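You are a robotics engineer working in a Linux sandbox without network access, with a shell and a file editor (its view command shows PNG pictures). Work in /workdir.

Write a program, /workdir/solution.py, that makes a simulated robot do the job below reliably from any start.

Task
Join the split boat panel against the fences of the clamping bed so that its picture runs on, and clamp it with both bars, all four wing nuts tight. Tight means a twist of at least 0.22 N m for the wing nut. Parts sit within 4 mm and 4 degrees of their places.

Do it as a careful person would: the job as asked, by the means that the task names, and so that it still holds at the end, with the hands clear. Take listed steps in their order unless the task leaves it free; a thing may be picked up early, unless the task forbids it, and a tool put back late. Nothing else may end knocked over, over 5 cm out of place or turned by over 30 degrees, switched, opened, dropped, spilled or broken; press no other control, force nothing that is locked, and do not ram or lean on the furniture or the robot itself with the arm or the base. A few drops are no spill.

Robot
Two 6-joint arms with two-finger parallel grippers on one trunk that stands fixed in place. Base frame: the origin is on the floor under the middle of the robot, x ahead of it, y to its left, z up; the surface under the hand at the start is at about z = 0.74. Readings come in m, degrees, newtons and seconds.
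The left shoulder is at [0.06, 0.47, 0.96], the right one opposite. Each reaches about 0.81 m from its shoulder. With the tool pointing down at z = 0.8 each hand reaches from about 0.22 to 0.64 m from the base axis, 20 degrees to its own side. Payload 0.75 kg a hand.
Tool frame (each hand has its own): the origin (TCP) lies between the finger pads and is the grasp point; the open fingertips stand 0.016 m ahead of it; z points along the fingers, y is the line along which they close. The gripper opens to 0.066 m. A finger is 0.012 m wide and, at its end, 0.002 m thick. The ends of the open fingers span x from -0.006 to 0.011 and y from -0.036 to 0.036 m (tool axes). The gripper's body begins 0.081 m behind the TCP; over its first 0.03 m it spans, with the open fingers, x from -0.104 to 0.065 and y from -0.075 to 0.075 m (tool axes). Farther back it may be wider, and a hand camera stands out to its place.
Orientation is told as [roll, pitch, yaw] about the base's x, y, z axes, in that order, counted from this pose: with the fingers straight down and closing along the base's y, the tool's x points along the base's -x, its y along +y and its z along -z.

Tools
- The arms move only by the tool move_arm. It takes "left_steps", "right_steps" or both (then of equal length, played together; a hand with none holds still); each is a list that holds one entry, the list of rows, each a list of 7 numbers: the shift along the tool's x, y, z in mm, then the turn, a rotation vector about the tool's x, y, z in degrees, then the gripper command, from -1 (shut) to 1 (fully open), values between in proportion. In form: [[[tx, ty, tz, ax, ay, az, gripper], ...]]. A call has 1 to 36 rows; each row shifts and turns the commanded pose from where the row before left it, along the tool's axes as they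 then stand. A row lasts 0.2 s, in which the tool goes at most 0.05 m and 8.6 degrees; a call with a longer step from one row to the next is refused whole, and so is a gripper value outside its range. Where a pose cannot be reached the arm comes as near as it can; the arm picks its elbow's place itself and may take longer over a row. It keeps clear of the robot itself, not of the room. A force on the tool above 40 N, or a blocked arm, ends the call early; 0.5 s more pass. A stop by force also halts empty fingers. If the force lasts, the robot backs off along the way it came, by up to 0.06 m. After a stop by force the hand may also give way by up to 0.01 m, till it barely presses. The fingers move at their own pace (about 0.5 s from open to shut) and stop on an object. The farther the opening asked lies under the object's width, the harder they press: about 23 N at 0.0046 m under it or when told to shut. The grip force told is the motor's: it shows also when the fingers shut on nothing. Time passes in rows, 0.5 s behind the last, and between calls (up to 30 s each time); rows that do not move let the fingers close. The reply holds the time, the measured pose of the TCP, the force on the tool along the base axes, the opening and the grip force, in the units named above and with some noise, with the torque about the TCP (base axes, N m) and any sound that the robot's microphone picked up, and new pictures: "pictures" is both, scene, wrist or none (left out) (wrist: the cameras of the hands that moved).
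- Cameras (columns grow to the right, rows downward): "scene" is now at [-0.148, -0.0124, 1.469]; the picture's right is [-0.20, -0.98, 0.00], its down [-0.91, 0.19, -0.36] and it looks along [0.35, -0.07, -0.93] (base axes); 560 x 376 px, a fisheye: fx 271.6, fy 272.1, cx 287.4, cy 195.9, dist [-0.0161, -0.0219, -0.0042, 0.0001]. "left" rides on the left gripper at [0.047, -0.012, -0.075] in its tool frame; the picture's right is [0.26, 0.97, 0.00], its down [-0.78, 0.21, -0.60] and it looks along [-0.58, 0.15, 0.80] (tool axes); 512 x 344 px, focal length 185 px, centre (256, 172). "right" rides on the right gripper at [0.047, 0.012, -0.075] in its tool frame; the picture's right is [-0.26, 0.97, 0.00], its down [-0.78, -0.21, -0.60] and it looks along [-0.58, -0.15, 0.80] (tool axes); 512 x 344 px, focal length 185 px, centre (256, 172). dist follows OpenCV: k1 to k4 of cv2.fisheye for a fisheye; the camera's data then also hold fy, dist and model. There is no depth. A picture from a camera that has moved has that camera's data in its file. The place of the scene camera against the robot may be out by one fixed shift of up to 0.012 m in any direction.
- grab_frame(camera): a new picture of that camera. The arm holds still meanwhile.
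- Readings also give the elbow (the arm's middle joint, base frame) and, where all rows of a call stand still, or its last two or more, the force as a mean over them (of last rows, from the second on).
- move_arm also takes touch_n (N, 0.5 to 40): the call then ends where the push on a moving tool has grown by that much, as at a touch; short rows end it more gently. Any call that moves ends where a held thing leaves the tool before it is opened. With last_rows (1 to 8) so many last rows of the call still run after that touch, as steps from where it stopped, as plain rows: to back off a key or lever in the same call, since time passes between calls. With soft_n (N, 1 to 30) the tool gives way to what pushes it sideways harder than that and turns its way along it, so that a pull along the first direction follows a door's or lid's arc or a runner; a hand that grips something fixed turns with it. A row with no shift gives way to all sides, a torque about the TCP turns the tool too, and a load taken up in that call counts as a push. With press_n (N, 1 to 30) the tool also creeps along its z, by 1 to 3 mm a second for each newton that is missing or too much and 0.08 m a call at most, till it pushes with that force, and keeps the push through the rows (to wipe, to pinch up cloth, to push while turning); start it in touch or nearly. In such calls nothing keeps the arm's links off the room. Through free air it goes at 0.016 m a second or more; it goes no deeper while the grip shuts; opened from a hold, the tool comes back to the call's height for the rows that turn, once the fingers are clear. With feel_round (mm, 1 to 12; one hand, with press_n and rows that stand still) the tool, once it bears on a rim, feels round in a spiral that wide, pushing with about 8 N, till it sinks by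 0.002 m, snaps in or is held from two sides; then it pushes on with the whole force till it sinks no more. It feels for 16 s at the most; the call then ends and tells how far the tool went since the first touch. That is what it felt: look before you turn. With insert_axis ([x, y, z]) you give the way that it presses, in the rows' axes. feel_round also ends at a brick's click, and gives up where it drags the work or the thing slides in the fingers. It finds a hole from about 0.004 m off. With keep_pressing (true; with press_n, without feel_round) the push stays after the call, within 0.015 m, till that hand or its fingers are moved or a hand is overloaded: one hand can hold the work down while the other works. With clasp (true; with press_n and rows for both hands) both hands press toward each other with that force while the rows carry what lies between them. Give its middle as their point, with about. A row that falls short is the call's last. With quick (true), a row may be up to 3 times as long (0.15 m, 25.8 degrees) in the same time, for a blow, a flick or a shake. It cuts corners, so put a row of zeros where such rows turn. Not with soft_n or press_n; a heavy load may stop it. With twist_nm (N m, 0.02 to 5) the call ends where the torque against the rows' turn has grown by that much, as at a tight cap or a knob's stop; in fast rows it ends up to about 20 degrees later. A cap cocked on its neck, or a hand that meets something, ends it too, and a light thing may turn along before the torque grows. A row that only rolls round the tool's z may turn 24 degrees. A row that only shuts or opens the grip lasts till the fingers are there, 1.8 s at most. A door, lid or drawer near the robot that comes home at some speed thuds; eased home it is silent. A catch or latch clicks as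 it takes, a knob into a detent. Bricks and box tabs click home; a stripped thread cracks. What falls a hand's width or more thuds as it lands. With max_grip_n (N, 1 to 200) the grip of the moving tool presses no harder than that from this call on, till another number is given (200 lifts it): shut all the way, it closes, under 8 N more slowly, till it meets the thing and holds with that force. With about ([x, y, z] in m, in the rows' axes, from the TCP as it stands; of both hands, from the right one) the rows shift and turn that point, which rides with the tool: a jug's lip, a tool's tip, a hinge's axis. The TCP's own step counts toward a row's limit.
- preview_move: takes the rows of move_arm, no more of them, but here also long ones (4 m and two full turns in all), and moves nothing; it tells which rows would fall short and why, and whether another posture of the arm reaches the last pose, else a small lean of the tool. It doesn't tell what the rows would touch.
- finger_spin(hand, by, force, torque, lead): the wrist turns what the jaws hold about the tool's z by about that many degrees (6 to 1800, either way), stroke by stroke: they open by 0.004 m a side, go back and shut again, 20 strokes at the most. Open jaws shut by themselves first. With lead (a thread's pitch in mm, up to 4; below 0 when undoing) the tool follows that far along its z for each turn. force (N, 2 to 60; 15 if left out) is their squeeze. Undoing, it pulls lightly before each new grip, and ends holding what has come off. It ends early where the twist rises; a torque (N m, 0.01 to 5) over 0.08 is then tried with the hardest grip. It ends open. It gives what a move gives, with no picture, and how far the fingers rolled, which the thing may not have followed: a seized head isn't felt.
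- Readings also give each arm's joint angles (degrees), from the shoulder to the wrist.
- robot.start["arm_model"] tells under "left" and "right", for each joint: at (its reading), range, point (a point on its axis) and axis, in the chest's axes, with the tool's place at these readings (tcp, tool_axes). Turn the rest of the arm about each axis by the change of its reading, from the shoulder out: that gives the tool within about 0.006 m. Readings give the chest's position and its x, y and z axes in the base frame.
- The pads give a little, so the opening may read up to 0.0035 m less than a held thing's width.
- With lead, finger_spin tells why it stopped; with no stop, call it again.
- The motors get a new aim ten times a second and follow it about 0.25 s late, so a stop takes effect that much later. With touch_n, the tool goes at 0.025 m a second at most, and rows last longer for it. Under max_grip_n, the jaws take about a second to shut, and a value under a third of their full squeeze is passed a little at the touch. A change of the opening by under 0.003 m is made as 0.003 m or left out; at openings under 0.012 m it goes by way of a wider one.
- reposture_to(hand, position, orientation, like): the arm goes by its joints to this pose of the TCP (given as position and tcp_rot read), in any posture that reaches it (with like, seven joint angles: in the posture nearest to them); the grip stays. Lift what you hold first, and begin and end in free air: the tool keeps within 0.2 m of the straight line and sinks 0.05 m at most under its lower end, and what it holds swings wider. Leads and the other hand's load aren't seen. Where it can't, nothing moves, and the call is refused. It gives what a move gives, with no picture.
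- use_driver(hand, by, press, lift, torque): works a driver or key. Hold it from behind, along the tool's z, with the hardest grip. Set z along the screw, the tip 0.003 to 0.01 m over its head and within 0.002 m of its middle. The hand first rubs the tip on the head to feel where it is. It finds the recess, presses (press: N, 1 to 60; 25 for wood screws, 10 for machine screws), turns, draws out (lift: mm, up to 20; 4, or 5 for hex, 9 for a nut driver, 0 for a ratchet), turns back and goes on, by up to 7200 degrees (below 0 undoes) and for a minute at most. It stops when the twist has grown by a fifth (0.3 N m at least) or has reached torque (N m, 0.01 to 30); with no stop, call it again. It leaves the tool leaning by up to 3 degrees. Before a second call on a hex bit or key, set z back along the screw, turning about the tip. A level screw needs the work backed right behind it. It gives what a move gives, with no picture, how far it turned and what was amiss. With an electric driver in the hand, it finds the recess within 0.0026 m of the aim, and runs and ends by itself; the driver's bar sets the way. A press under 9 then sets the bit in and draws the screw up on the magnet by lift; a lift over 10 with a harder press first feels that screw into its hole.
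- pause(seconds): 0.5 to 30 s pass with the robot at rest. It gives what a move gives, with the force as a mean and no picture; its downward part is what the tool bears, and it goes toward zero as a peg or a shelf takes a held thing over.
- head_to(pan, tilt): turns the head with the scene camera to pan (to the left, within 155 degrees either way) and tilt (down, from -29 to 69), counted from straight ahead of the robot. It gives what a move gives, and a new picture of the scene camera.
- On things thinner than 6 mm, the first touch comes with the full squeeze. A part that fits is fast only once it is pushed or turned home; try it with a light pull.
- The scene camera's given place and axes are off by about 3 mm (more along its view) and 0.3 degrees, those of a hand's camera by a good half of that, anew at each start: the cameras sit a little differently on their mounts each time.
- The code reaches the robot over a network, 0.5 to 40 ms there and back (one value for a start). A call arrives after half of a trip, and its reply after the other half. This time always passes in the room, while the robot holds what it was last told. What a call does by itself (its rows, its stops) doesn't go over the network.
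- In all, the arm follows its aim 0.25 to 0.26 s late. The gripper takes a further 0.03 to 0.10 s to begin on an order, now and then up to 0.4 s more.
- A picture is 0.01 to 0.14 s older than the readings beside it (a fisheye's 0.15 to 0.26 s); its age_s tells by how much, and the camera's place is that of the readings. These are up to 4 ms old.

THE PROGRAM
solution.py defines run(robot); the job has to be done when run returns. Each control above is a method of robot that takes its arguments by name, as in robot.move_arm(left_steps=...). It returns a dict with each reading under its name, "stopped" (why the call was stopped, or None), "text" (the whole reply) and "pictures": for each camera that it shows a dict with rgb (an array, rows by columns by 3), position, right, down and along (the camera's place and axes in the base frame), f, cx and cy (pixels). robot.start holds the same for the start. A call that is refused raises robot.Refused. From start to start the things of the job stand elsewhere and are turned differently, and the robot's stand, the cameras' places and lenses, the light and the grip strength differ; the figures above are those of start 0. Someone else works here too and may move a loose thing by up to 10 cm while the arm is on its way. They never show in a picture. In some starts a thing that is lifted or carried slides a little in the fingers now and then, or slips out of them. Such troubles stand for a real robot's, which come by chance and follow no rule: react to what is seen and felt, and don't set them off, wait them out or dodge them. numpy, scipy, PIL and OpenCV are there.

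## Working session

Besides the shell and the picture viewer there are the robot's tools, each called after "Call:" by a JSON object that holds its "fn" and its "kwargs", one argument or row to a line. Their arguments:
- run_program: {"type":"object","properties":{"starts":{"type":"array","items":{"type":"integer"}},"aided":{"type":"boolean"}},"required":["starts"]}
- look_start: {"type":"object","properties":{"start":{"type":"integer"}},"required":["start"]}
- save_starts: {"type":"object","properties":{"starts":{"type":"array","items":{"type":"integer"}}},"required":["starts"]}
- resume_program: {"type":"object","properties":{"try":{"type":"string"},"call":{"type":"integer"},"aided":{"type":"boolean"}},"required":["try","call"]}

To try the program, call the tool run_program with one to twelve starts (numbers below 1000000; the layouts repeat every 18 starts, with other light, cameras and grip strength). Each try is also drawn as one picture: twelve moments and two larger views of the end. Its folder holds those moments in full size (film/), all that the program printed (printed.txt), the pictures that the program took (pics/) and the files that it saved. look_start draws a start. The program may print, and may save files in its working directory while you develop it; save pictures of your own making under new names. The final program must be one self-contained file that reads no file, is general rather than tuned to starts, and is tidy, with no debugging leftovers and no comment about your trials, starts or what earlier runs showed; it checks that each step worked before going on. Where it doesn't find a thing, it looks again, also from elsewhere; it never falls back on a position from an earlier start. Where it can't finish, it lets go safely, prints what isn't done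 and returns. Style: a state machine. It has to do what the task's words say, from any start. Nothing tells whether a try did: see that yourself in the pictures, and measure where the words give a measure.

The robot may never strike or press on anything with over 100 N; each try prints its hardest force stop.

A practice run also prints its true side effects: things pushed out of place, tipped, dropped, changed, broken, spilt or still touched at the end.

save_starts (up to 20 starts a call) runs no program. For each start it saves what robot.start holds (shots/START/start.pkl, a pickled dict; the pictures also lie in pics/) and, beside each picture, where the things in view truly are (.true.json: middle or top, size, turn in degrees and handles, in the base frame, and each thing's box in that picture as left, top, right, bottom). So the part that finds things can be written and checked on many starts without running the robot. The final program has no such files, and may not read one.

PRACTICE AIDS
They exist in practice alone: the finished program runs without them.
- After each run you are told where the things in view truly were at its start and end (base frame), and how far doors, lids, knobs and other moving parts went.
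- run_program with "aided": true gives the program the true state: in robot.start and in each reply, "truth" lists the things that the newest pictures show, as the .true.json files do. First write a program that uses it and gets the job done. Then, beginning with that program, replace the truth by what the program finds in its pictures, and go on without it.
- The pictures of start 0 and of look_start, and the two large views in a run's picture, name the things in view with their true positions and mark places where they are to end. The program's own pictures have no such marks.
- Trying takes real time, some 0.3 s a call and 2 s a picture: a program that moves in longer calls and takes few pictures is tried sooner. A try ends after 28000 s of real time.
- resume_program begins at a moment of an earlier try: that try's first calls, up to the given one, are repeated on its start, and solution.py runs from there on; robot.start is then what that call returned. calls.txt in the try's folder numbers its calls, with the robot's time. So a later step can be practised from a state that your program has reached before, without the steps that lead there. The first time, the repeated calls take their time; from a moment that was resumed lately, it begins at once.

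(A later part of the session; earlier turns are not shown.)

View /workdir/v/a.png

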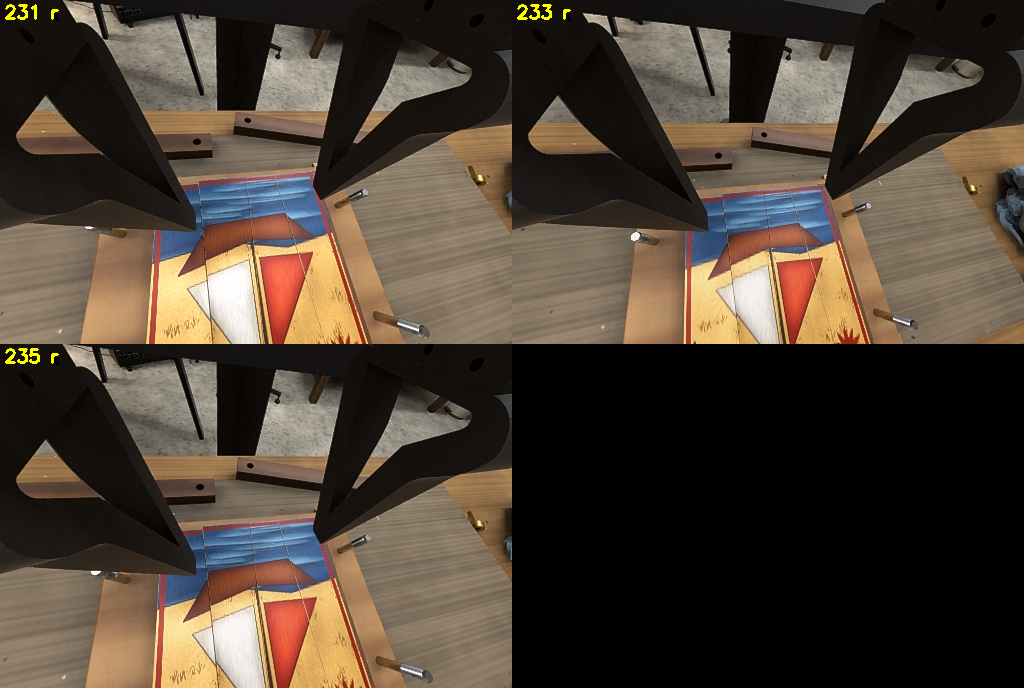

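```bash
cd /workdir; wc -l src/*.py; cat src/90_job.py
```

```text
   115 src/00_head.py
   126 src/10_solids.py
   143 src/20_things.py
   174 src/30_vision.py
    60 src/32_search.py
   182 src/34_find.py
   298 src/40_arm.py
   230 src/50_cell.py
   159 src/55_keep.py
   194 src/60_plan.py
   137 src/65_hands.py
   232 src/70_clamp.py
   306 src/90_job.py
  2356 total
# ------------------------------------------------------------------------------------- the job

MOST_TROUBLES = 25
MOST_DRAW = 0.165           # for the work board to stay well on the table
MOST_SHIFT = 0.05           # to the left, for it to keep clear of what lies beside it
LEAST_REACH = 0.27          # how near to the robot a hand can take things


def piece_error(piece):
    """A piece's shift from its place and its turn from there."""
    home = PIECES[piece.name][1]
    return piece.pose[:3, 3] - home[:3, 3], to_six(inverse(home) @ piece.pose)[3:]


def side_of(piece, number):
    """The middle of a piece's side: 0 is its near end, 1 its right cut and 2 its far end."""
    return piece.model.solids[0].rings[0][number:number + 2].mean(0) * (1, 1, 0)


def is_joined(piece):
    """Whether a piece is home.  One that has often been pushed and measured may be a little farther off."""
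    offset, turned = piece_error(piece)
    limit = min(1.9 + 0.3 * piece.checks, 3.3)
    return np.linalg.norm(offset) < limit * MM and np.linalg.norm(turned) < 0.8 * limit * DEG


def is_in_lane(piece):
    """Whether a piece lies on the bed where pushing will bring it home."""
    if not piece.known:
        return False
    offset, turned = piece_error(piece)
    return -30 * MM < offset[0] < 14 * MM and -40 * MM < offset[1] < 3 * MM and abs(offset[2]) < 5 * MM \
        and abs(turned[0]) < 3 * DEG and abs(turned[1]) < 4 * DEG and abs(turned[2]) < 10 * DEG


def is_before_board(thing):
    """Whether a thing lies or leans on the table between the robot and the work board."""
    x, _, z = carry(thing.pose, thing.model.corners).min(0)
    return x < BOARD.low[0] and z < -5 * MM


class Job:
    """The state machine.  Each state is a method that does one step and returns the next state."""

    def __init__(self, robot):
        self.pieces = [Thing(name, model) for name, (model, _) in PIECES.items()]
        self.bars = [Thing('clamping bar', BAR) for _ in (NEAR, FAR)]
        self.nuts = [Thing('wing nut', NUT) for _ in STUDS]
        self.hands = Clamper(robot, self.pieces + self.bars + self.nuts)
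        self.thing, self.goals, self.troubles = None, [], 0
        self.bed_place = None       # as it was found
        self.state, self.failed = self.get_ready, None

    def run(self):
        while self.state:
            try:
                self.state = self.state()
            except (Trouble, self.hands.robot.Refused) as trouble:
                print(f'Trouble: {trouble}.')
                self.troubles += 1
                self.failed, self.state = self.state, self.recover if self.troubles < MOST_TROUBLES + 4 else self.report

    def get_ready(self):
        self.hands.set_base(inverse(self.hands.find_bench()))
        self.hands.survey(self.hands.things, self.hands.calibrate())
        self.bed_place = self.hands.bed_place
        return self.choose

    def choose(self):
        """Pick the next step from what is known."""
        if self.troubles >= MOST_TROUBLES:
            return self.next_for_board() or self.finish
        return self.next_for_pieces() or self.next_for_bars() or self.next_for_nuts(NEAR) \
            or self.next_for_nuts(FAR) or self.next_for_board() or self.finish

    def next_for_pieces(self):
        for self.thing in self.pieces:
            if not self.thing.known:
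                return self.search
            if is_joined(self.thing):
                if not self.thing.close:
                    return self.check_pieces
            elif is_in_lane(self.thing) and self.thing.pushes < 6:
                return self.push_piece
            elif not self.is_covered():
                return self.lay_piece
        return None

    def next_for_bars(self):
        for x in (NEAR, FAR):
            if not self.bar_at(x):
                if x == FAR and self.should_draw(FAR):
                    return self.draw_board
                self.goals = [([level(x * MM, 0, STUD_TOP * MM, yaw * DEG) @ turn(0, tilt * DEG) @ shift(*-UNDERSIDE)],
                               (tilt / 5) ** 2) for yaw in (90, -90) for tilt in range(-18, 19, 3)]
                return self.pick([bar for bar in self.bars if not seat_under(bar)], self.lay_bar)
            self.thing = self.bar_at(x)
            if not self.thing.close and not self.nuts_at(x):
                return self.check_bar
        return None

    def next_for_nuts(self, x):
        """A bar's two nuts are put on and run down, and then turned tight by turns, each of them twice."""
        pair = self.nuts_at(x)
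        if len(pair) == 2 and all(nut.seatings > 1 for nut in pair):
            return None
        if self.should_draw(x):
            return self.draw_board
        if len(pair) == 1 and pair[0].strokes < FREE_STROKES and not pair[0].seatings:
            self.thing = pair[0]
            return self.spin_nut
        for _, y in STUDS[:2]:
            if (x, y) not in map(stud_under, pair):
                self.goals = [(level(x * MM, y * MM, STUD_TOP * MM, yaw * DEG - FIRST_TURN), 0) for yaw in range(0, 360, 15)]
                loose = [nut for nut in self.nuts if not stud_under(nut)]
                return self.pick([nut for nut in loose if not nut.known or nut.pose[1, 3] * y > 0] or loose, self.put_nut)
        self.thing, mate = sorted(pair, key=lambda nut: (nut.seatings, nut.tight, nut.strokes))
        return self.tighten_nut if mate.seatings else self.run_nut_down

    def next_for_board(self):
        return self.return_board if np.linalg.norm(self.bed_place - self.hands.bed_place) > 22 * MM else None

    def room_to_draw(self):
        """How far the work board may come nearer and go to the left, leaving the loose things alone and in reach."""
        bars = [bar for bar in self.bars if not seat_under(bar)]
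        if any(is_before_board(bar) for bar in bars if bar.known):
            return 0, 0
        loose = bars + [nut for nut in self.nuts if not stud_under(nut)]
        riding = [thing for thing in loose if thing.known and is_on_board(thing)]
        nearest = min([NEAR * MM - 0.06] + [thing.pose[0, 3] for thing in riding])
        left_is_free = all(thing in riding or (thing.known and thing.pose[1, 3] < 0) for thing in loose)
        x, y = self.hands.bed_place
        least_x, most_y = self.bed_place + (-MOST_DRAW, MOST_SHIFT)
        return x - max(least_x, LEAST_REACH - nearest), most_y - y if left_is_free else 0

    def best_draw(self):
        """The shortest slide of the work board that brings the far studs within easy reach, as far as there is room."""
        nearer, left = np.maximum(self.room_to_draw(), 0)
        slides = every(np.linspace(-nearer, 0, 16), (0, left)).T
        return min(slides, key=lambda slide: self.hands.overreach(FAR, slide) + slide @ (-2, 50))

    def should_draw(self, x):
        """Whether the studs at x are too far off to work on, and the board is free to come nearer."""
        return self.hands.overreach(x) > 0.8 and np.linalg.norm(self.best_draw()) > 15 * MM

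    def is_covered(self):
        """Whether a bar lies over the pieces."""
        return any(map(seat_under, self.bars))

    def bar_at(self, x):
        return next((bar for bar in self.bars if seat_under(bar) == x), None)

    def nuts_at(self, x):
        return [nut for nut in self.nuts if stud_under(nut) and stud_under(nut)[0] == x]

    def pick(self, things, state):
        """Of like things, go on with one that is missing or in the way, else with the easiest to bring to the goals."""
        def cost(thing):
            if not thing.known:
                return 30 * thing.troubles - 50
            in_the_way = is_before_board(thing) + 2 * (middle_of(thing)[2] > BED_TOP * MM)
            return self.hands.plan(thing, self.goals)[0] + thing.troubles - 20 * in_the_way

        self.thing = min(things, key=cost) if len(things) > 1 else things[0]
        return self.search if not self.thing.known else state if self.thing.close else self.inspect

    def search(self):
        self.hands.search(self.thing)
        return self.choose

    def inspect(self):
        self.hands.inspect(self.thing, 0.15 if self.thing.model is NUT else 0.22)
        return self.choose

    def fetch(self):
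        """Take the thing up.  Returns the transfer if it goes to a goal; a relay is finished here."""
        _, steps = self.hands.plan(self.thing, self.goals)
        if not steps:
            raise Trouble(f'neither arm can bring the {self.thing.name} to its place')
        step = steps[0]
        self.hands.take(step.arm, self.thing, step.hold)
        if step.rest is None:
            return step
        self.hands.bring(step.arm, shift(z=HOVER) @ step.release)
        self.hands.set_down(step.arm, step.release, step.rest)
        return None

    def lay_piece(self):
        home = PIECES[self.thing.name][1]
        self.goals = [([shift(-6 * MM, -gap * MM) @ home], gap / 30) for gap in (14, 20, 27)]
        if step := self.fetch():
            self.hands.bring(step.arm, shift(z=HOVER) @ step.release)
            self.hands.set_down(step.arm, step.release, step.release, 8 * MM * X)
            self.thing.pushes = self.thing.checks = 0
        return self.choose

    def push_piece(self):
        """Push a piece along its length, or else the row of pieces from its open side."""
        piece, (offset, turned) = self.thing, piece_error(self.thing)
        piece.pushes += 1
        beyond = (1 + piece.pushes) * MM
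        if offset[0] > 2 * MM and piece.pushes > 1:
            self.hands.push(piece, side_of(piece, 2), -X, offset[0] + 3 * MM, 0)
        elif -offset[0] > max(2 * MM, 0.4 * -offset[1]) or (-offset[0] > -offset[1] and abs(turned[2]) < 1 * DEG):
            self.hands.push(piece, side_of(piece, 0), X, -offset[0], beyond)
        else:
            *_, last = itertools.takewhile(is_in_lane, self.pieces[self.pieces.index(piece):])
            self.hands.push(last, side_of(last, 1), Y, -piece_error(last)[0][1], beyond)
        return self.check_pieces

    def check_pieces(self):
        laid = [piece for piece in self.pieces if is_in_lane(piece) or piece is self.thing]
        for piece in laid:
            piece.pose = level(*piece.pose[:2, 3], PIECES[piece.name][1][2, 3], heading(piece.pose[:3, 0]))
            piece.checks += 1
        for self.thing in self.hands.check(laid, (4, 4, 0.15), (0.2, 0.1, 3)):
            self.thing.close = self.is_covered()
            if not self.thing.close:
                self.hands.lose(self.thing)
        return self.choose

    def lay_bar(self):
        if step := self.fetch():
            self.hands.lay_on_studs(step.arm, step.release)
            self.unsettle()
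        return self.choose

    def check_bar(self):
        if self.hands.check([self.thing], (2, 2, 6), (2, 3, 1)):
            self.hands.lose(self.thing)
        if x := seat_under(self.thing):
            self.thing.pose = BAR_SEATS[x]
        return self.choose

    def put_nut(self):
        if step := self.fetch():
            self.hands.start_nut(step.arm, step.release)
        return self.choose

    def spin_nut(self):
        """A bar's first nut is run down to just over it."""
        self.hands.turn_nut(self.thing, FREE_STROKES)
        return self.choose

    def run_nut_down(self):
        """The second nut levers the bar up against the first, so it is turned back till the bar lies flat."""
        self.hands.turn_nut(self.thing, slack=75 * DEG)
        return self.choose

    def tighten_nut(self):
        self.hands.turn_nut(self.thing)
        return self.choose

    def draw_board(self):
        """Draw the work nearer, so that the hands can stand upright over the far studs."""
        self.hands.slide_board(self.bar_at(NEAR), self.best_draw())
        self.unsettle()
        return self.choose

    def return_board(self):
        self.hands.slide_board(self.bar_at(NEAR), self.bed_place - (4 * MM, 0) - self.hands.bed_place)
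        return self.choose

    def unsettle(self):
        """The loose things have to be looked at again."""
        clamped = any(nut.tight for nut in self.nuts)
        for thing in self.nuts if clamped else self.nuts + self.pieces:
            thing.close = False

    def recover(self):
        """After a trouble: empty the hands, bring them clear, and doubt what was believed."""
        hands = self.hands
        for arm in hands.arms:
            if thing := arm.load:
                hands.placed()
                if arm.width < 4 * MM:
                    arm.load = None
                elif self.failed == self.recover or not hands.put_aside(arm):
                    hands.put_down(arm)
                thing.known = False
            if arm.room(arm.q, hands.obstacles(arm)) < 12 * MM:
                hands.withdraw(arm)
        if self.bed_place is None:
            return self.get_ready if self.troubles < MOST_TROUBLES else self.report
        self.unsettle()
        self.thing.close, self.thing.troubles = False, self.thing.troubles + 1
        if self.failed != self.recover:
            hands.check_bench()
        return self.choose if self.thing.known or self.troubles >= MOST_TROUBLES else self.search

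    def finish(self):
        for arm in self.hands.arms:
            self.hands.park(arm)
        return self.report

    def report(self):
        lacks = [f'the {piece.name} is not joined' for piece in self.pieces if not (piece.known and is_joined(piece))]
        lacks += ['a bar is not on its studs' for x in (NEAR, FAR) if not self.bar_at(x)]
        lacks += ['a wing nut is not tight' for nut in self.nuts if not (stud_under(nut) and nut.tight)]
        if self.bed_place is not None and self.next_for_board():
            lacks.append('the work board is not back in its place')
        print('Not done: ' + '; '.join(lacks) + '.' if lacks else 'The panel is joined and clamped.')


def run(robot):
    Job(robot).run()
```

```bash
cd /workdir; cat src/65_hands.py src/70_clamp.py
```

```text
# ------------------------------------------------------------------------------------ handling

class Hands(Planner):
    """Takes, carries, sets down and pushes things."""

    def reach_for(self, arm, thing, hold):
        """Bring the open fingers before a thing; how tightly they will fit around it, and a picture."""
        extra, tightness = self.play_room(arm, thing, thing.pose, hold)
        if not extra:
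            raise Trouble(f'there is no room to take the {thing.name} that way')
        self.call_on(arm).opening = min(hold.width + extra, FULL_OPENING)
        self.travel(arm, arm.joints(thing.pose @ hold.onset @ shift(z=-APPROACH)), rest=2)
        return tightness, self.look(arm)

    def grasp(self, arm, thing, hold, tightness):
        tool, opening = thing.pose @ hold.onset, arm.opening
        arm.settle(tool @ shift(z=-18 * MM), 3 * MM)
        if tightness > 1:
            arm.slide(tool, 6 * MM, rest=1, touching=True)
        else:
            arm.settle(tool, tries=2)
        miss = (inverse(arm.pose) @ tool)[:3, 3]
        arm.grip(0)
        if abs(arm.width + 1.5 * MM - hold.width) > 4 * MM:
            arm.grip(opening)
            raise Trouble(f'the fingers did not close on the {thing.name} as they should')
        thing.grip = shift(miss[0], 0, miss[2]) @ inverse(hold.pose)

    def take(self, arm, thing, hold):
        for _ in range(3):
            expected, (tightness, view) = thing.pose, self.reach_for(arm, thing, hold)
            if not self.track(thing, [view]):
                self.lose(thing)
            if apart(expected, thing.pose)[0] < 8 * MM:
                break
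        self.grasp(arm, thing, hold, tightness)
        arm.load = thing
        arm.slide(shift(z=HOVER) @ arm.pose, 12 * MM)

    def bring(self, arm, pose):
        """Carry the load to a pose in the air, and see how it sits in the hand there."""
        self.travel(arm, arm.joints(pose @ inverse(arm.load.grip), 1 * DEG), rest=2)
        self.measure_grip(arm)

    def set_down(self, arm, release, rest, snug=None):
        """Land the load at a pose, slide it on by `snug` and let go; it should then lie at `rest`."""
        tool = release @ inverse(arm.load.grip)
        arm.settle(shift(z=12 * MM) @ tool, 2.5 * MM)
        arm.settle(shift(z=3 * MM) @ tool, tries=2)
        arm.slide(shift(z=-4 * MM) @ tool, 3 * MM, rest=1, touching=True)
        if snug is not None:
            arm.slide(shift(*snug + (arm.pose - tool)[2, 3] * Z) @ tool, 3 * MM, rest=1, touching=True)
        miss = (arm.pose @ arm.load.grip)[:2, 3] - release[:2, 3]
        self.let_go(arm, shift(*miss) @ rest)

    def put_aside(self, arm):
        """Set the load down at a free place; whether there is one in reach."""
        thing, others = arm.load, self.placed(arm.load) + self.doubted(arm.load)
        hold, places = Hold(inverse(thing.grip), arm.width + 1.5 * MM, 0, False), relays(thing, others)
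        costs = arm.strain(np.array([release for release, *_ in places]) @ hold.pose) + [cost for *_, cost in places]
        for k in np.argsort(costs)[:min(40, np.isfinite(costs).sum())]:
            release, rest, _ = places[k]
            above = arm.joints(shift(z=HOVER) @ release @ hold.pose)
            if self.play_room(arm, thing, release, hold)[1] < 1 and self.route(arm, above):
                self.travel(arm, above)
                self.set_down(arm, release, rest)
                return True
        return False

    def put_down(self, arm):
        """Lower the load onto what is beneath it, and let go."""
        others, points = self.placed(arm.load), carry(arm.load.pose, arm.load.model.skin)
        gap = np.min(points[:, 2] - from_above(others, points)[0])
        arm.dip(PAD, carry(arm.pose, PAD)[2] - gap - 2 * MM, 8 * MM)
        self.let_go(arm, arm.pose @ arm.load.grip)

    def let_go(self, arm, rest, extra=8 * MM):
        thing, arm.load = arm.load, None
        thing.pose, thing.close = rest, False
        arm.grip(min(arm.width + 1.5 * MM + extra, FULL_OPENING))
        self.withdraw(arm)

    def withdraw(self, arm):
        """Draw the empty fingers back the way they point; from close to the robot's body, up and away."""
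        if arm.width > arm.opening + 3 * MM:
            arm.grip(min(arm.width + 12 * MM, FULL_OPENING))
        try:
            way = arm.line(arm.pose @ shift(z=-35 * MM))
        except Trouble:
            way = [arm.q - np.eye(6)[1] * 4 * DEG]
        if arm.room(way[-1], [(BODY, self.base)]) > 0 and not arm.play(way, 15 * MM)['stopped']:
            return
        away = arm.joints(shift(*(Z + 0.5 * self.base[:3, 0]) * 40 * MM) @ arm.pose, 0.0)
        if away is None or arm.play([away], 48 * MM)['stopped']:
            raise Trouble(f'the {arm.side} hand is caught')

    def pushers(self, thing, point, way, distance):
        """Arms and poses in which the shut fingertips touch a point on a thing's side, the easiest first."""
        tips = np.concatenate([finger.skin for finger in FINGERS.values()])
        obstacles, found = self.scenery(thing), []
        for azimuth, lean, roll in every(range(-90, 91, 30), (0, 15, 30, 45), range(-180, 180, 45)).T * DEG:
            tool = aim(np.zeros(3), heading(way) + azimuth, lean, roll)
            points = carry(tool, tips)
            points[:, 2] -= (lowest := points[:, 2].min())
            front = max(points[points[:, 2] < 14 * MM], key=lambda spot: spot @ way)
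            tool = shift(*point - (front[0], front[1], lowest + 3 * MM)) @ tool
            for arm in self.arms:
                strain = max(arm.strain(shift(*way * along) @ tool) for along in (-8 * MM, distance + 8 * MM))
                travel = np.abs((arm.reach(tool)[0] - arm.q) * LEVERS).max()
                if np.isfinite(strain):
                    found.append((strain + 0.4 * travel + 0.2 * abs(azimuth), arm, tool))
        for _, arm, tool in sorted(found, key=lambda option: option[0]):
            start = shift(*-way * 6 * MM) @ tool
            way_in = [arm.joints(pose) for pose in (shift(z=HOVER) @ start, start, shift(*way * distance) @ tool)]
            if all(q is not None and arm.room(q, obstacles, 0) > 4 * MM for q in way_in):
                yield arm, tool

    def push(self, thing, point, way, distance, beyond):
        """Push a point on a thing's side by a distance, to a stop, aiming a little beyond it."""
        arm, tool = next(self.pushers(thing, carry(thing.pose, point), way, distance), (None, None))
        if arm is None:
            raise Trouble(f'neither arm can push the {thing.name}')
        self.call_on(arm).opening = 0
        start, end = shift(*-way * 6 * MM) @ tool, shift(*way * distance) @ tool
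        self.travel(arm, arm.joints(shift(z=HOVER) @ start), rest=1)
        arm.settle(shift(z=15 * MM) @ start, 3 * MM)
        arm.settle(start, 2 * MM, 2)
        for more in (0, 2.5 * MM):
            arm.slide(shift(*way * (beyond + more)) @ end, 5 * MM, rest=1, touching=True)
            if (arm.pose[:3, 3] - end[:3, 3]) @ way > 0:
                break
        arm.slide(shift(*-way * 6 * MM) @ end, 10 * MM)
        arm.slide(shift(*-way * 6 * MM + HOVER * Z) @ end)
        thing.pose = shift(*way * distance) @ thing.pose
        return arm


# ------------------------------------------------------------------------------------ clamping

BAR_TOP = (BED_TOP + 2 * THICK) * MM
UNDERSIDE = -THICK / 2 * MM * Z
HOLES = UNDERSIDE + np.outer((-115, 115), X) * MM
ENGAGED = 4 * MM            # a stud that is this deep in a hole has found it
TAPS = np.r_[[(0, 0)], ring(0, 0, 1.3, 6)[[0, 3, 1, 4, 2, 5]], ring(0, 0, 2.4, 10)] * MM
FIRST_TURN = np.arange(0, 61, 15) * DEG     # of a nut in the fingers that set it on
FINGERTIPS = np.array([0, 0, 15.5]) * MM
FORK_OPENING = 28 * MM
FORK_PLAY = 42 * DEG        # from the middle between a nut's wings to the touch of a wing
STROKE_END = np.pi / 2 + FORK_PLAY / 2
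SNUG, TIGHT = 0.22, 0.5     # N m
FREE_STROKES, MOST_STROKES = 9, 20      # half turns of a nut from the top of its stud


def stud_under(nut):
    """The place of the stud on which a nut sits; None for a loose nut."""
    if nut.known and nut.pose[2, 2] > 0.9 and nut.pose[2, 3] > BAR_TOP - 6 * MM:
        return next((stud for stud in STUDS if np.linalg.norm(nut.pose[:2, 3] / MM - stud) < 5), None)
    return None


def fork_pose(arm, stud, lean):
    """The tool over a stud, leaning away from the shoulder, with the fingertips beside the nut."""
    wings = np.r_[np.multiply(stud, MM), BAR_TOP + 19 * MM]
    tool = aim(wings, heading(wings - arm.shoulder), lean)
    return tool @ shift(z=min(8 * MM, 14 * MM - 26 * MM * np.sin(lean)) / np.cos(lean) - FINGERTIPS[2])


def fork_drift(arm, place):
    return carry(arm.pose, FINGERTIPS) - carry(place, FINGERTIPS)


class Clamper(Hands):
    """Puts the bars and the nuts on the studs, and turns the nuts."""

    def ask_help(self, arm, point):
        """Bring the other hand's camera to look at a point; whether it has a place for that."""
        try:
            self.look_at(self.other(arm), point, 0.18)
        except Trouble:
            return False
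        return True

    def hover(self, arm, goal, helped):
        """Hold the load just over a pose and measure it there."""
        arm.settle(shift(z=6 * MM) @ goal @ inverse(arm.load.grip), 2 * MM)
        self.measure_grip(arm, helped)

    def tap(self, arm, goal, point, depth):
        """Lower the load through a pose, aiming with one of its points; how far that sinks beneath."""
        spot, height = carry(arm.load.grip, point), carry(goal, point)[2]
        arm.take_aim(goal @ inverse(arm.load.grip), spot)
        return height - arm.dip(spot, height - depth)

    def guide(self, arm, poses, speed=4 * MM):
        """Lead the load, which touches something, through those of these poses that are in reach; whether it went."""
        way = [arm.q]
        for pose in poses:
            q = arm.joints(pose @ inverse(arm.load.grip), 0.0)
            if q is not None and np.abs(q - way[-1]).max() < 90 * DEG:
                way.append(q)
        return not arm.play(way, speed, rest=1, touching=True)['stopped']

    def work_in(self, arm, helped):
        """Swing the held bar to and fro on its studs' tops; how deep they then are in its two holes."""
        for angle in (2, -4, 2):
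            arm.roll(angle * DEG, 1 * DEG)
        arm.dip(carry(arm.load.grip, UNDERSIDE), (STUD_TOP - 9) * MM)
        self.measure_grip(arm, helped)
        return STUD_TOP * MM - carry(arm.pose @ arm.load.grip, HOLES)[:, 2]

    def lay_on_studs(self, arm, entry):
        """Lower the held bar over its studs from the pose `entry`, in which it meets them."""
        bar = arm.load
        seat = level(carry(entry, UNDERSIDE)[0], 0, BAR_TOP - THICK / 2 * MM, heading(entry[:3, 0]))
        self.bring(arm, shift(z=20 * MM) @ entry)
        helped = self.ask_help(arm, seat[:3, 3] + (0, np.sign(self.other(arm).shoulder[1]) * 0.1, 0.03))
        for miss in TAPS[:7]:
            self.hover(arm, entry, helped)
            self.tap(arm, shift(*miss) @ entry, UNDERSIDE, 6 * MM)
            if self.work_in(arm, helped).min() > ENGAGED:
                start = arm.pose @ bar.grip
                if self.guide(arm, [blend(start, seat, part) for part in (0.3, 0.6, 1)]) or self.guide(arm, [seat]):
                    arm.dip(carry(bar.grip, UNDERSIDE), BAR_TOP - (THICK + 2) * MM)
                return self.let_go(arm, seat)
            if not any(self.guide(arm, [shift(z=12 * MM) @ entry]) for _ in range(2)):
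                break
        raise Trouble('the bar does not go over its studs')

    def start_nut(self, arm, entry):
        """Set the held nut on a stud's top at the pose `entry` and turn it till the thread catches."""
        nut, stud = arm.load, entry[:3, 3]
        nut.strokes, nut.seatings, nut.tight = 0, 0, False
        self.bring(arm, shift(z=20 * MM) @ entry)
        for miss in TAPS:
            self.hover(arm, entry, False)
            self.tap(arm, shift(*miss) @ entry, np.zeros(3), 6 * MM)
            seated = shift(z=-3 * MM) @ arm.pose @ nut.grip
            self.guide(arm, seated @ turn(2, -FIRST_TURN[1:]), 8 * MM)
            low = (arm.pose @ nut.grip)[2, 3]
            if arm.dip(nut.grip[:3, 3], low + 7 * MM) < low + 2.5 * MM:
                arm.dip(nut.grip[:3, 3], low)
                return self.let_go(arm, level(*stud - 2 * MM * Z, heading((arm.pose @ nut.grip)[:3, 0])))
        raise Trouble('the wing nut does not catch on its stud')

    def fork_place(self, stud):
        """The cost, arm and pose in which the fingers can turn a nut like a fork: upright, the elbow well bent."""
        options = [(np.inf, None, None)]
        for lean, arm in itertools.product(np.arange(0, 31, 2) * DEG, self.arms):
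            tool = fork_pose(arm, stud, lean)
            if (q := arm.joints(tool, 10 * DEG)) is not None and arm.joints(tool @ shift(z=-APPROACH)) is not None:
                cost = (lean / (7 * DEG)) ** 2 + (max(52 * DEG - q[2], 0) / (12 * DEG)) ** 2 - 0.01 * q[2]
                options.append((cost, arm, tool))
        return min(options, key=lambda option: option[0])

    def overreach(self, x, slide=(0, 0)):
        """The cost of turning the more awkward of the nuts at x, after a slide of the work board."""
        return max(self.fork_place((x, y) + np.divide(slide, MM))[0] for _, y in STUDS[:2])

    def slide_board(self, bar, slide):
        """Take a bar that is on its studs by its middle, and slide the work board with it (ahead, to the left)."""
        motion = shift(*self.base[:3, :2] @ slide)
        options = [(max(arm.strain(pose @ hold.pose) for pose in (bar.pose, motion @ bar.pose)), arm, hold)
                   for arm in self.arms for hold in holds_of(BAR) if hold.firm and not hold.cost]
        _, arm, hold = min(options, key=lambda option: option[0])
        tightness, view = self.reach_for(arm, bar, hold)
        self.register(arm, view)
        self.grasp(arm, bar, hold, tightness)
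        start = arm.pose
        arm.haul(motion @ start)
        self.follow_bench(arm.pose @ inverse(start))
        arm.grip(hold.width + 16 * MM)
        self.withdraw(arm)
        self.check_bench()

    def find_wings(self, arm, nut):
        """See that a nut is on its stud, and how its wings stand."""
        view = self.register(arm, self.look(arm))
        x, y = np.multiply(stud_under(nut), MM)
        fits = [fit_pose([view], NUT, level(x, y, BAR_TOP + height * MM, yaw * DEG), belief((1, 1, 2), (2, 2, 15)),
                         self.placed(nut), (3, 2, 1, 1)) for yaw in range(0, 180, 30) for height in (1, 6)]
        best = max(fits, key=lambda fit: fit.share)
        if best.share < 0.5:
            nut.known = False
            raise Trouble('a wing nut is no longer on its stud')
        nut.pose = best.pose

    def set_fork(self, arm, place, nut):
        """Put the open fingers of a hand between a nut's wings."""
        self.call_on(arm).opening = FORK_OPENING
        self.travel(arm, arm.joints(place @ shift(z=-APPROACH) @ turn(2, -135 * DEG), 0.0), rest=2)
        self.find_wings(arm, nut)
        tool = place @ turn(2, wrap(heading(nut.pose[:3, 0] @ place[:3, :3]) + np.pi / 3, np.pi) - np.pi / 3)
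        arm.slide(tool @ shift(z=-APPROACH + 10 * MM))
        arm.settle(tool @ shift(z=-32 * MM), 2.5 * MM, 2)
        arm.settle(tool, 3 * MM, 1)
        arm.ease()
        self.centre_fork(arm, place, 1.5 * MM)

    def centre_fork(self, arm, place, within=2.5 * MM):
        """Bring the fingertips back to their place by the wrist, and by the shoulder if they are high or low."""
        for _ in range(3):
            drift = fork_drift(arm, place)
            drift[2] *= abs(drift[2]) > 3 * MM
            if np.linalg.norm(drift) < within:
                return
            q = arm.finely(shift(*-drift) @ arm.pose, FINGERTIPS)
            q[1] = q[1] if drift[2] else arm.q[1]
            arm.play([q], 4 * MM, rest=1, touching=True)
            arm.ease()

    def check_fork(self, arm, place, leeway=1.0):
        if np.linalg.norm(fork_drift(arm, place) / (8, 8, 13)) > leeway * MM:
            arm.opening = FORK_OPENING
            arm.roll(-FORK_PLAY / 2)
            raise Trouble('the fingers slip off a wing nut')

    def regrip(self, arm, place, way):
        """After a stroke (way 1: clockwise), take the fingers back round the outside of the wings."""
        self.check_fork(arm, place, 1.5)
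        arm.opening = 56 * MM
        arm.roll(-way * (np.pi + FORK_PLAY))
        self.centre_fork(arm, place)
        arm.grip(FORK_OPENING)
        if arm.width > FORK_OPENING + 4 * MM:
            raise Trouble('the fingers have closed on the wings of a nut')

    def stroke(self, arm, place, pace):
        """Turn a nut clockwise as far as the wrist goes; whether it has come tight."""
        if not arm.roll(STROKE_END - arm.rolled, pace, twist_nm=SNUG)['stopped']:
            return False
        self.centre_fork(arm, place)
        arm.opening = FORK_OPENING - 5 * MM     # the wings pry the fingers apart
        for _ in range(int((STROKE_END - arm.rolled) / (4 * DEG)) + 8):
            arm.roll(4 * DEG, rest=1)
            self.check_fork(arm, place)
            if arm.twist > TIGHT:
                if carry(arm.pose, FINGERTIPS)[2] < BAR_TOP + 4 * MM:
                    raise Trouble('the fingers have sunk onto the bar')
                return True
        return False

    def turn_nut(self, nut, strokes=MOST_STROKES, slack=0.0):
        """Turn a nut down till it is tight or has had that many strokes, and then back by the angle `slack`."""
        _, arm, place = self.fork_place(stud_under(nut))
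        if arm is None:
            raise Trouble('neither arm can turn a wing nut')
        self.set_fork(arm, place, nut)
        while not (seated := self.stroke(arm, place, (23 if nut.strokes <= FREE_STROKES else 8) * DEG)):
            nut.strokes += 1
            if nut.strokes % MOST_STROKES == 0:
                raise Trouble('a wing nut does not come tight')
            if nut.strokes == strokes:
                break
            self.regrip(arm, place, 1)
        nut.seatings, nut.tight = nut.seatings + seated, seated and not slack
        arm.opening = FORK_OPENING
        arm.roll(-FORK_PLAY)
        while slack > 0:
            sweep = np.clip(arm.rolled + STROKE_END - FORK_PLAY, 0, slack)
            arm.roll(-FORK_PLAY - sweep, 16 * DEG)
            slack -= sweep
            if slack > 0:
                self.regrip(arm, place, -1)
            else:
                arm.roll(FORK_PLAY)
        nut.pose = level(*nut.pose[:2, 3], BAR_TOP, heading(arm.pose[:3, 1]) + np.pi / 2)
        self.withdraw(arm)
```

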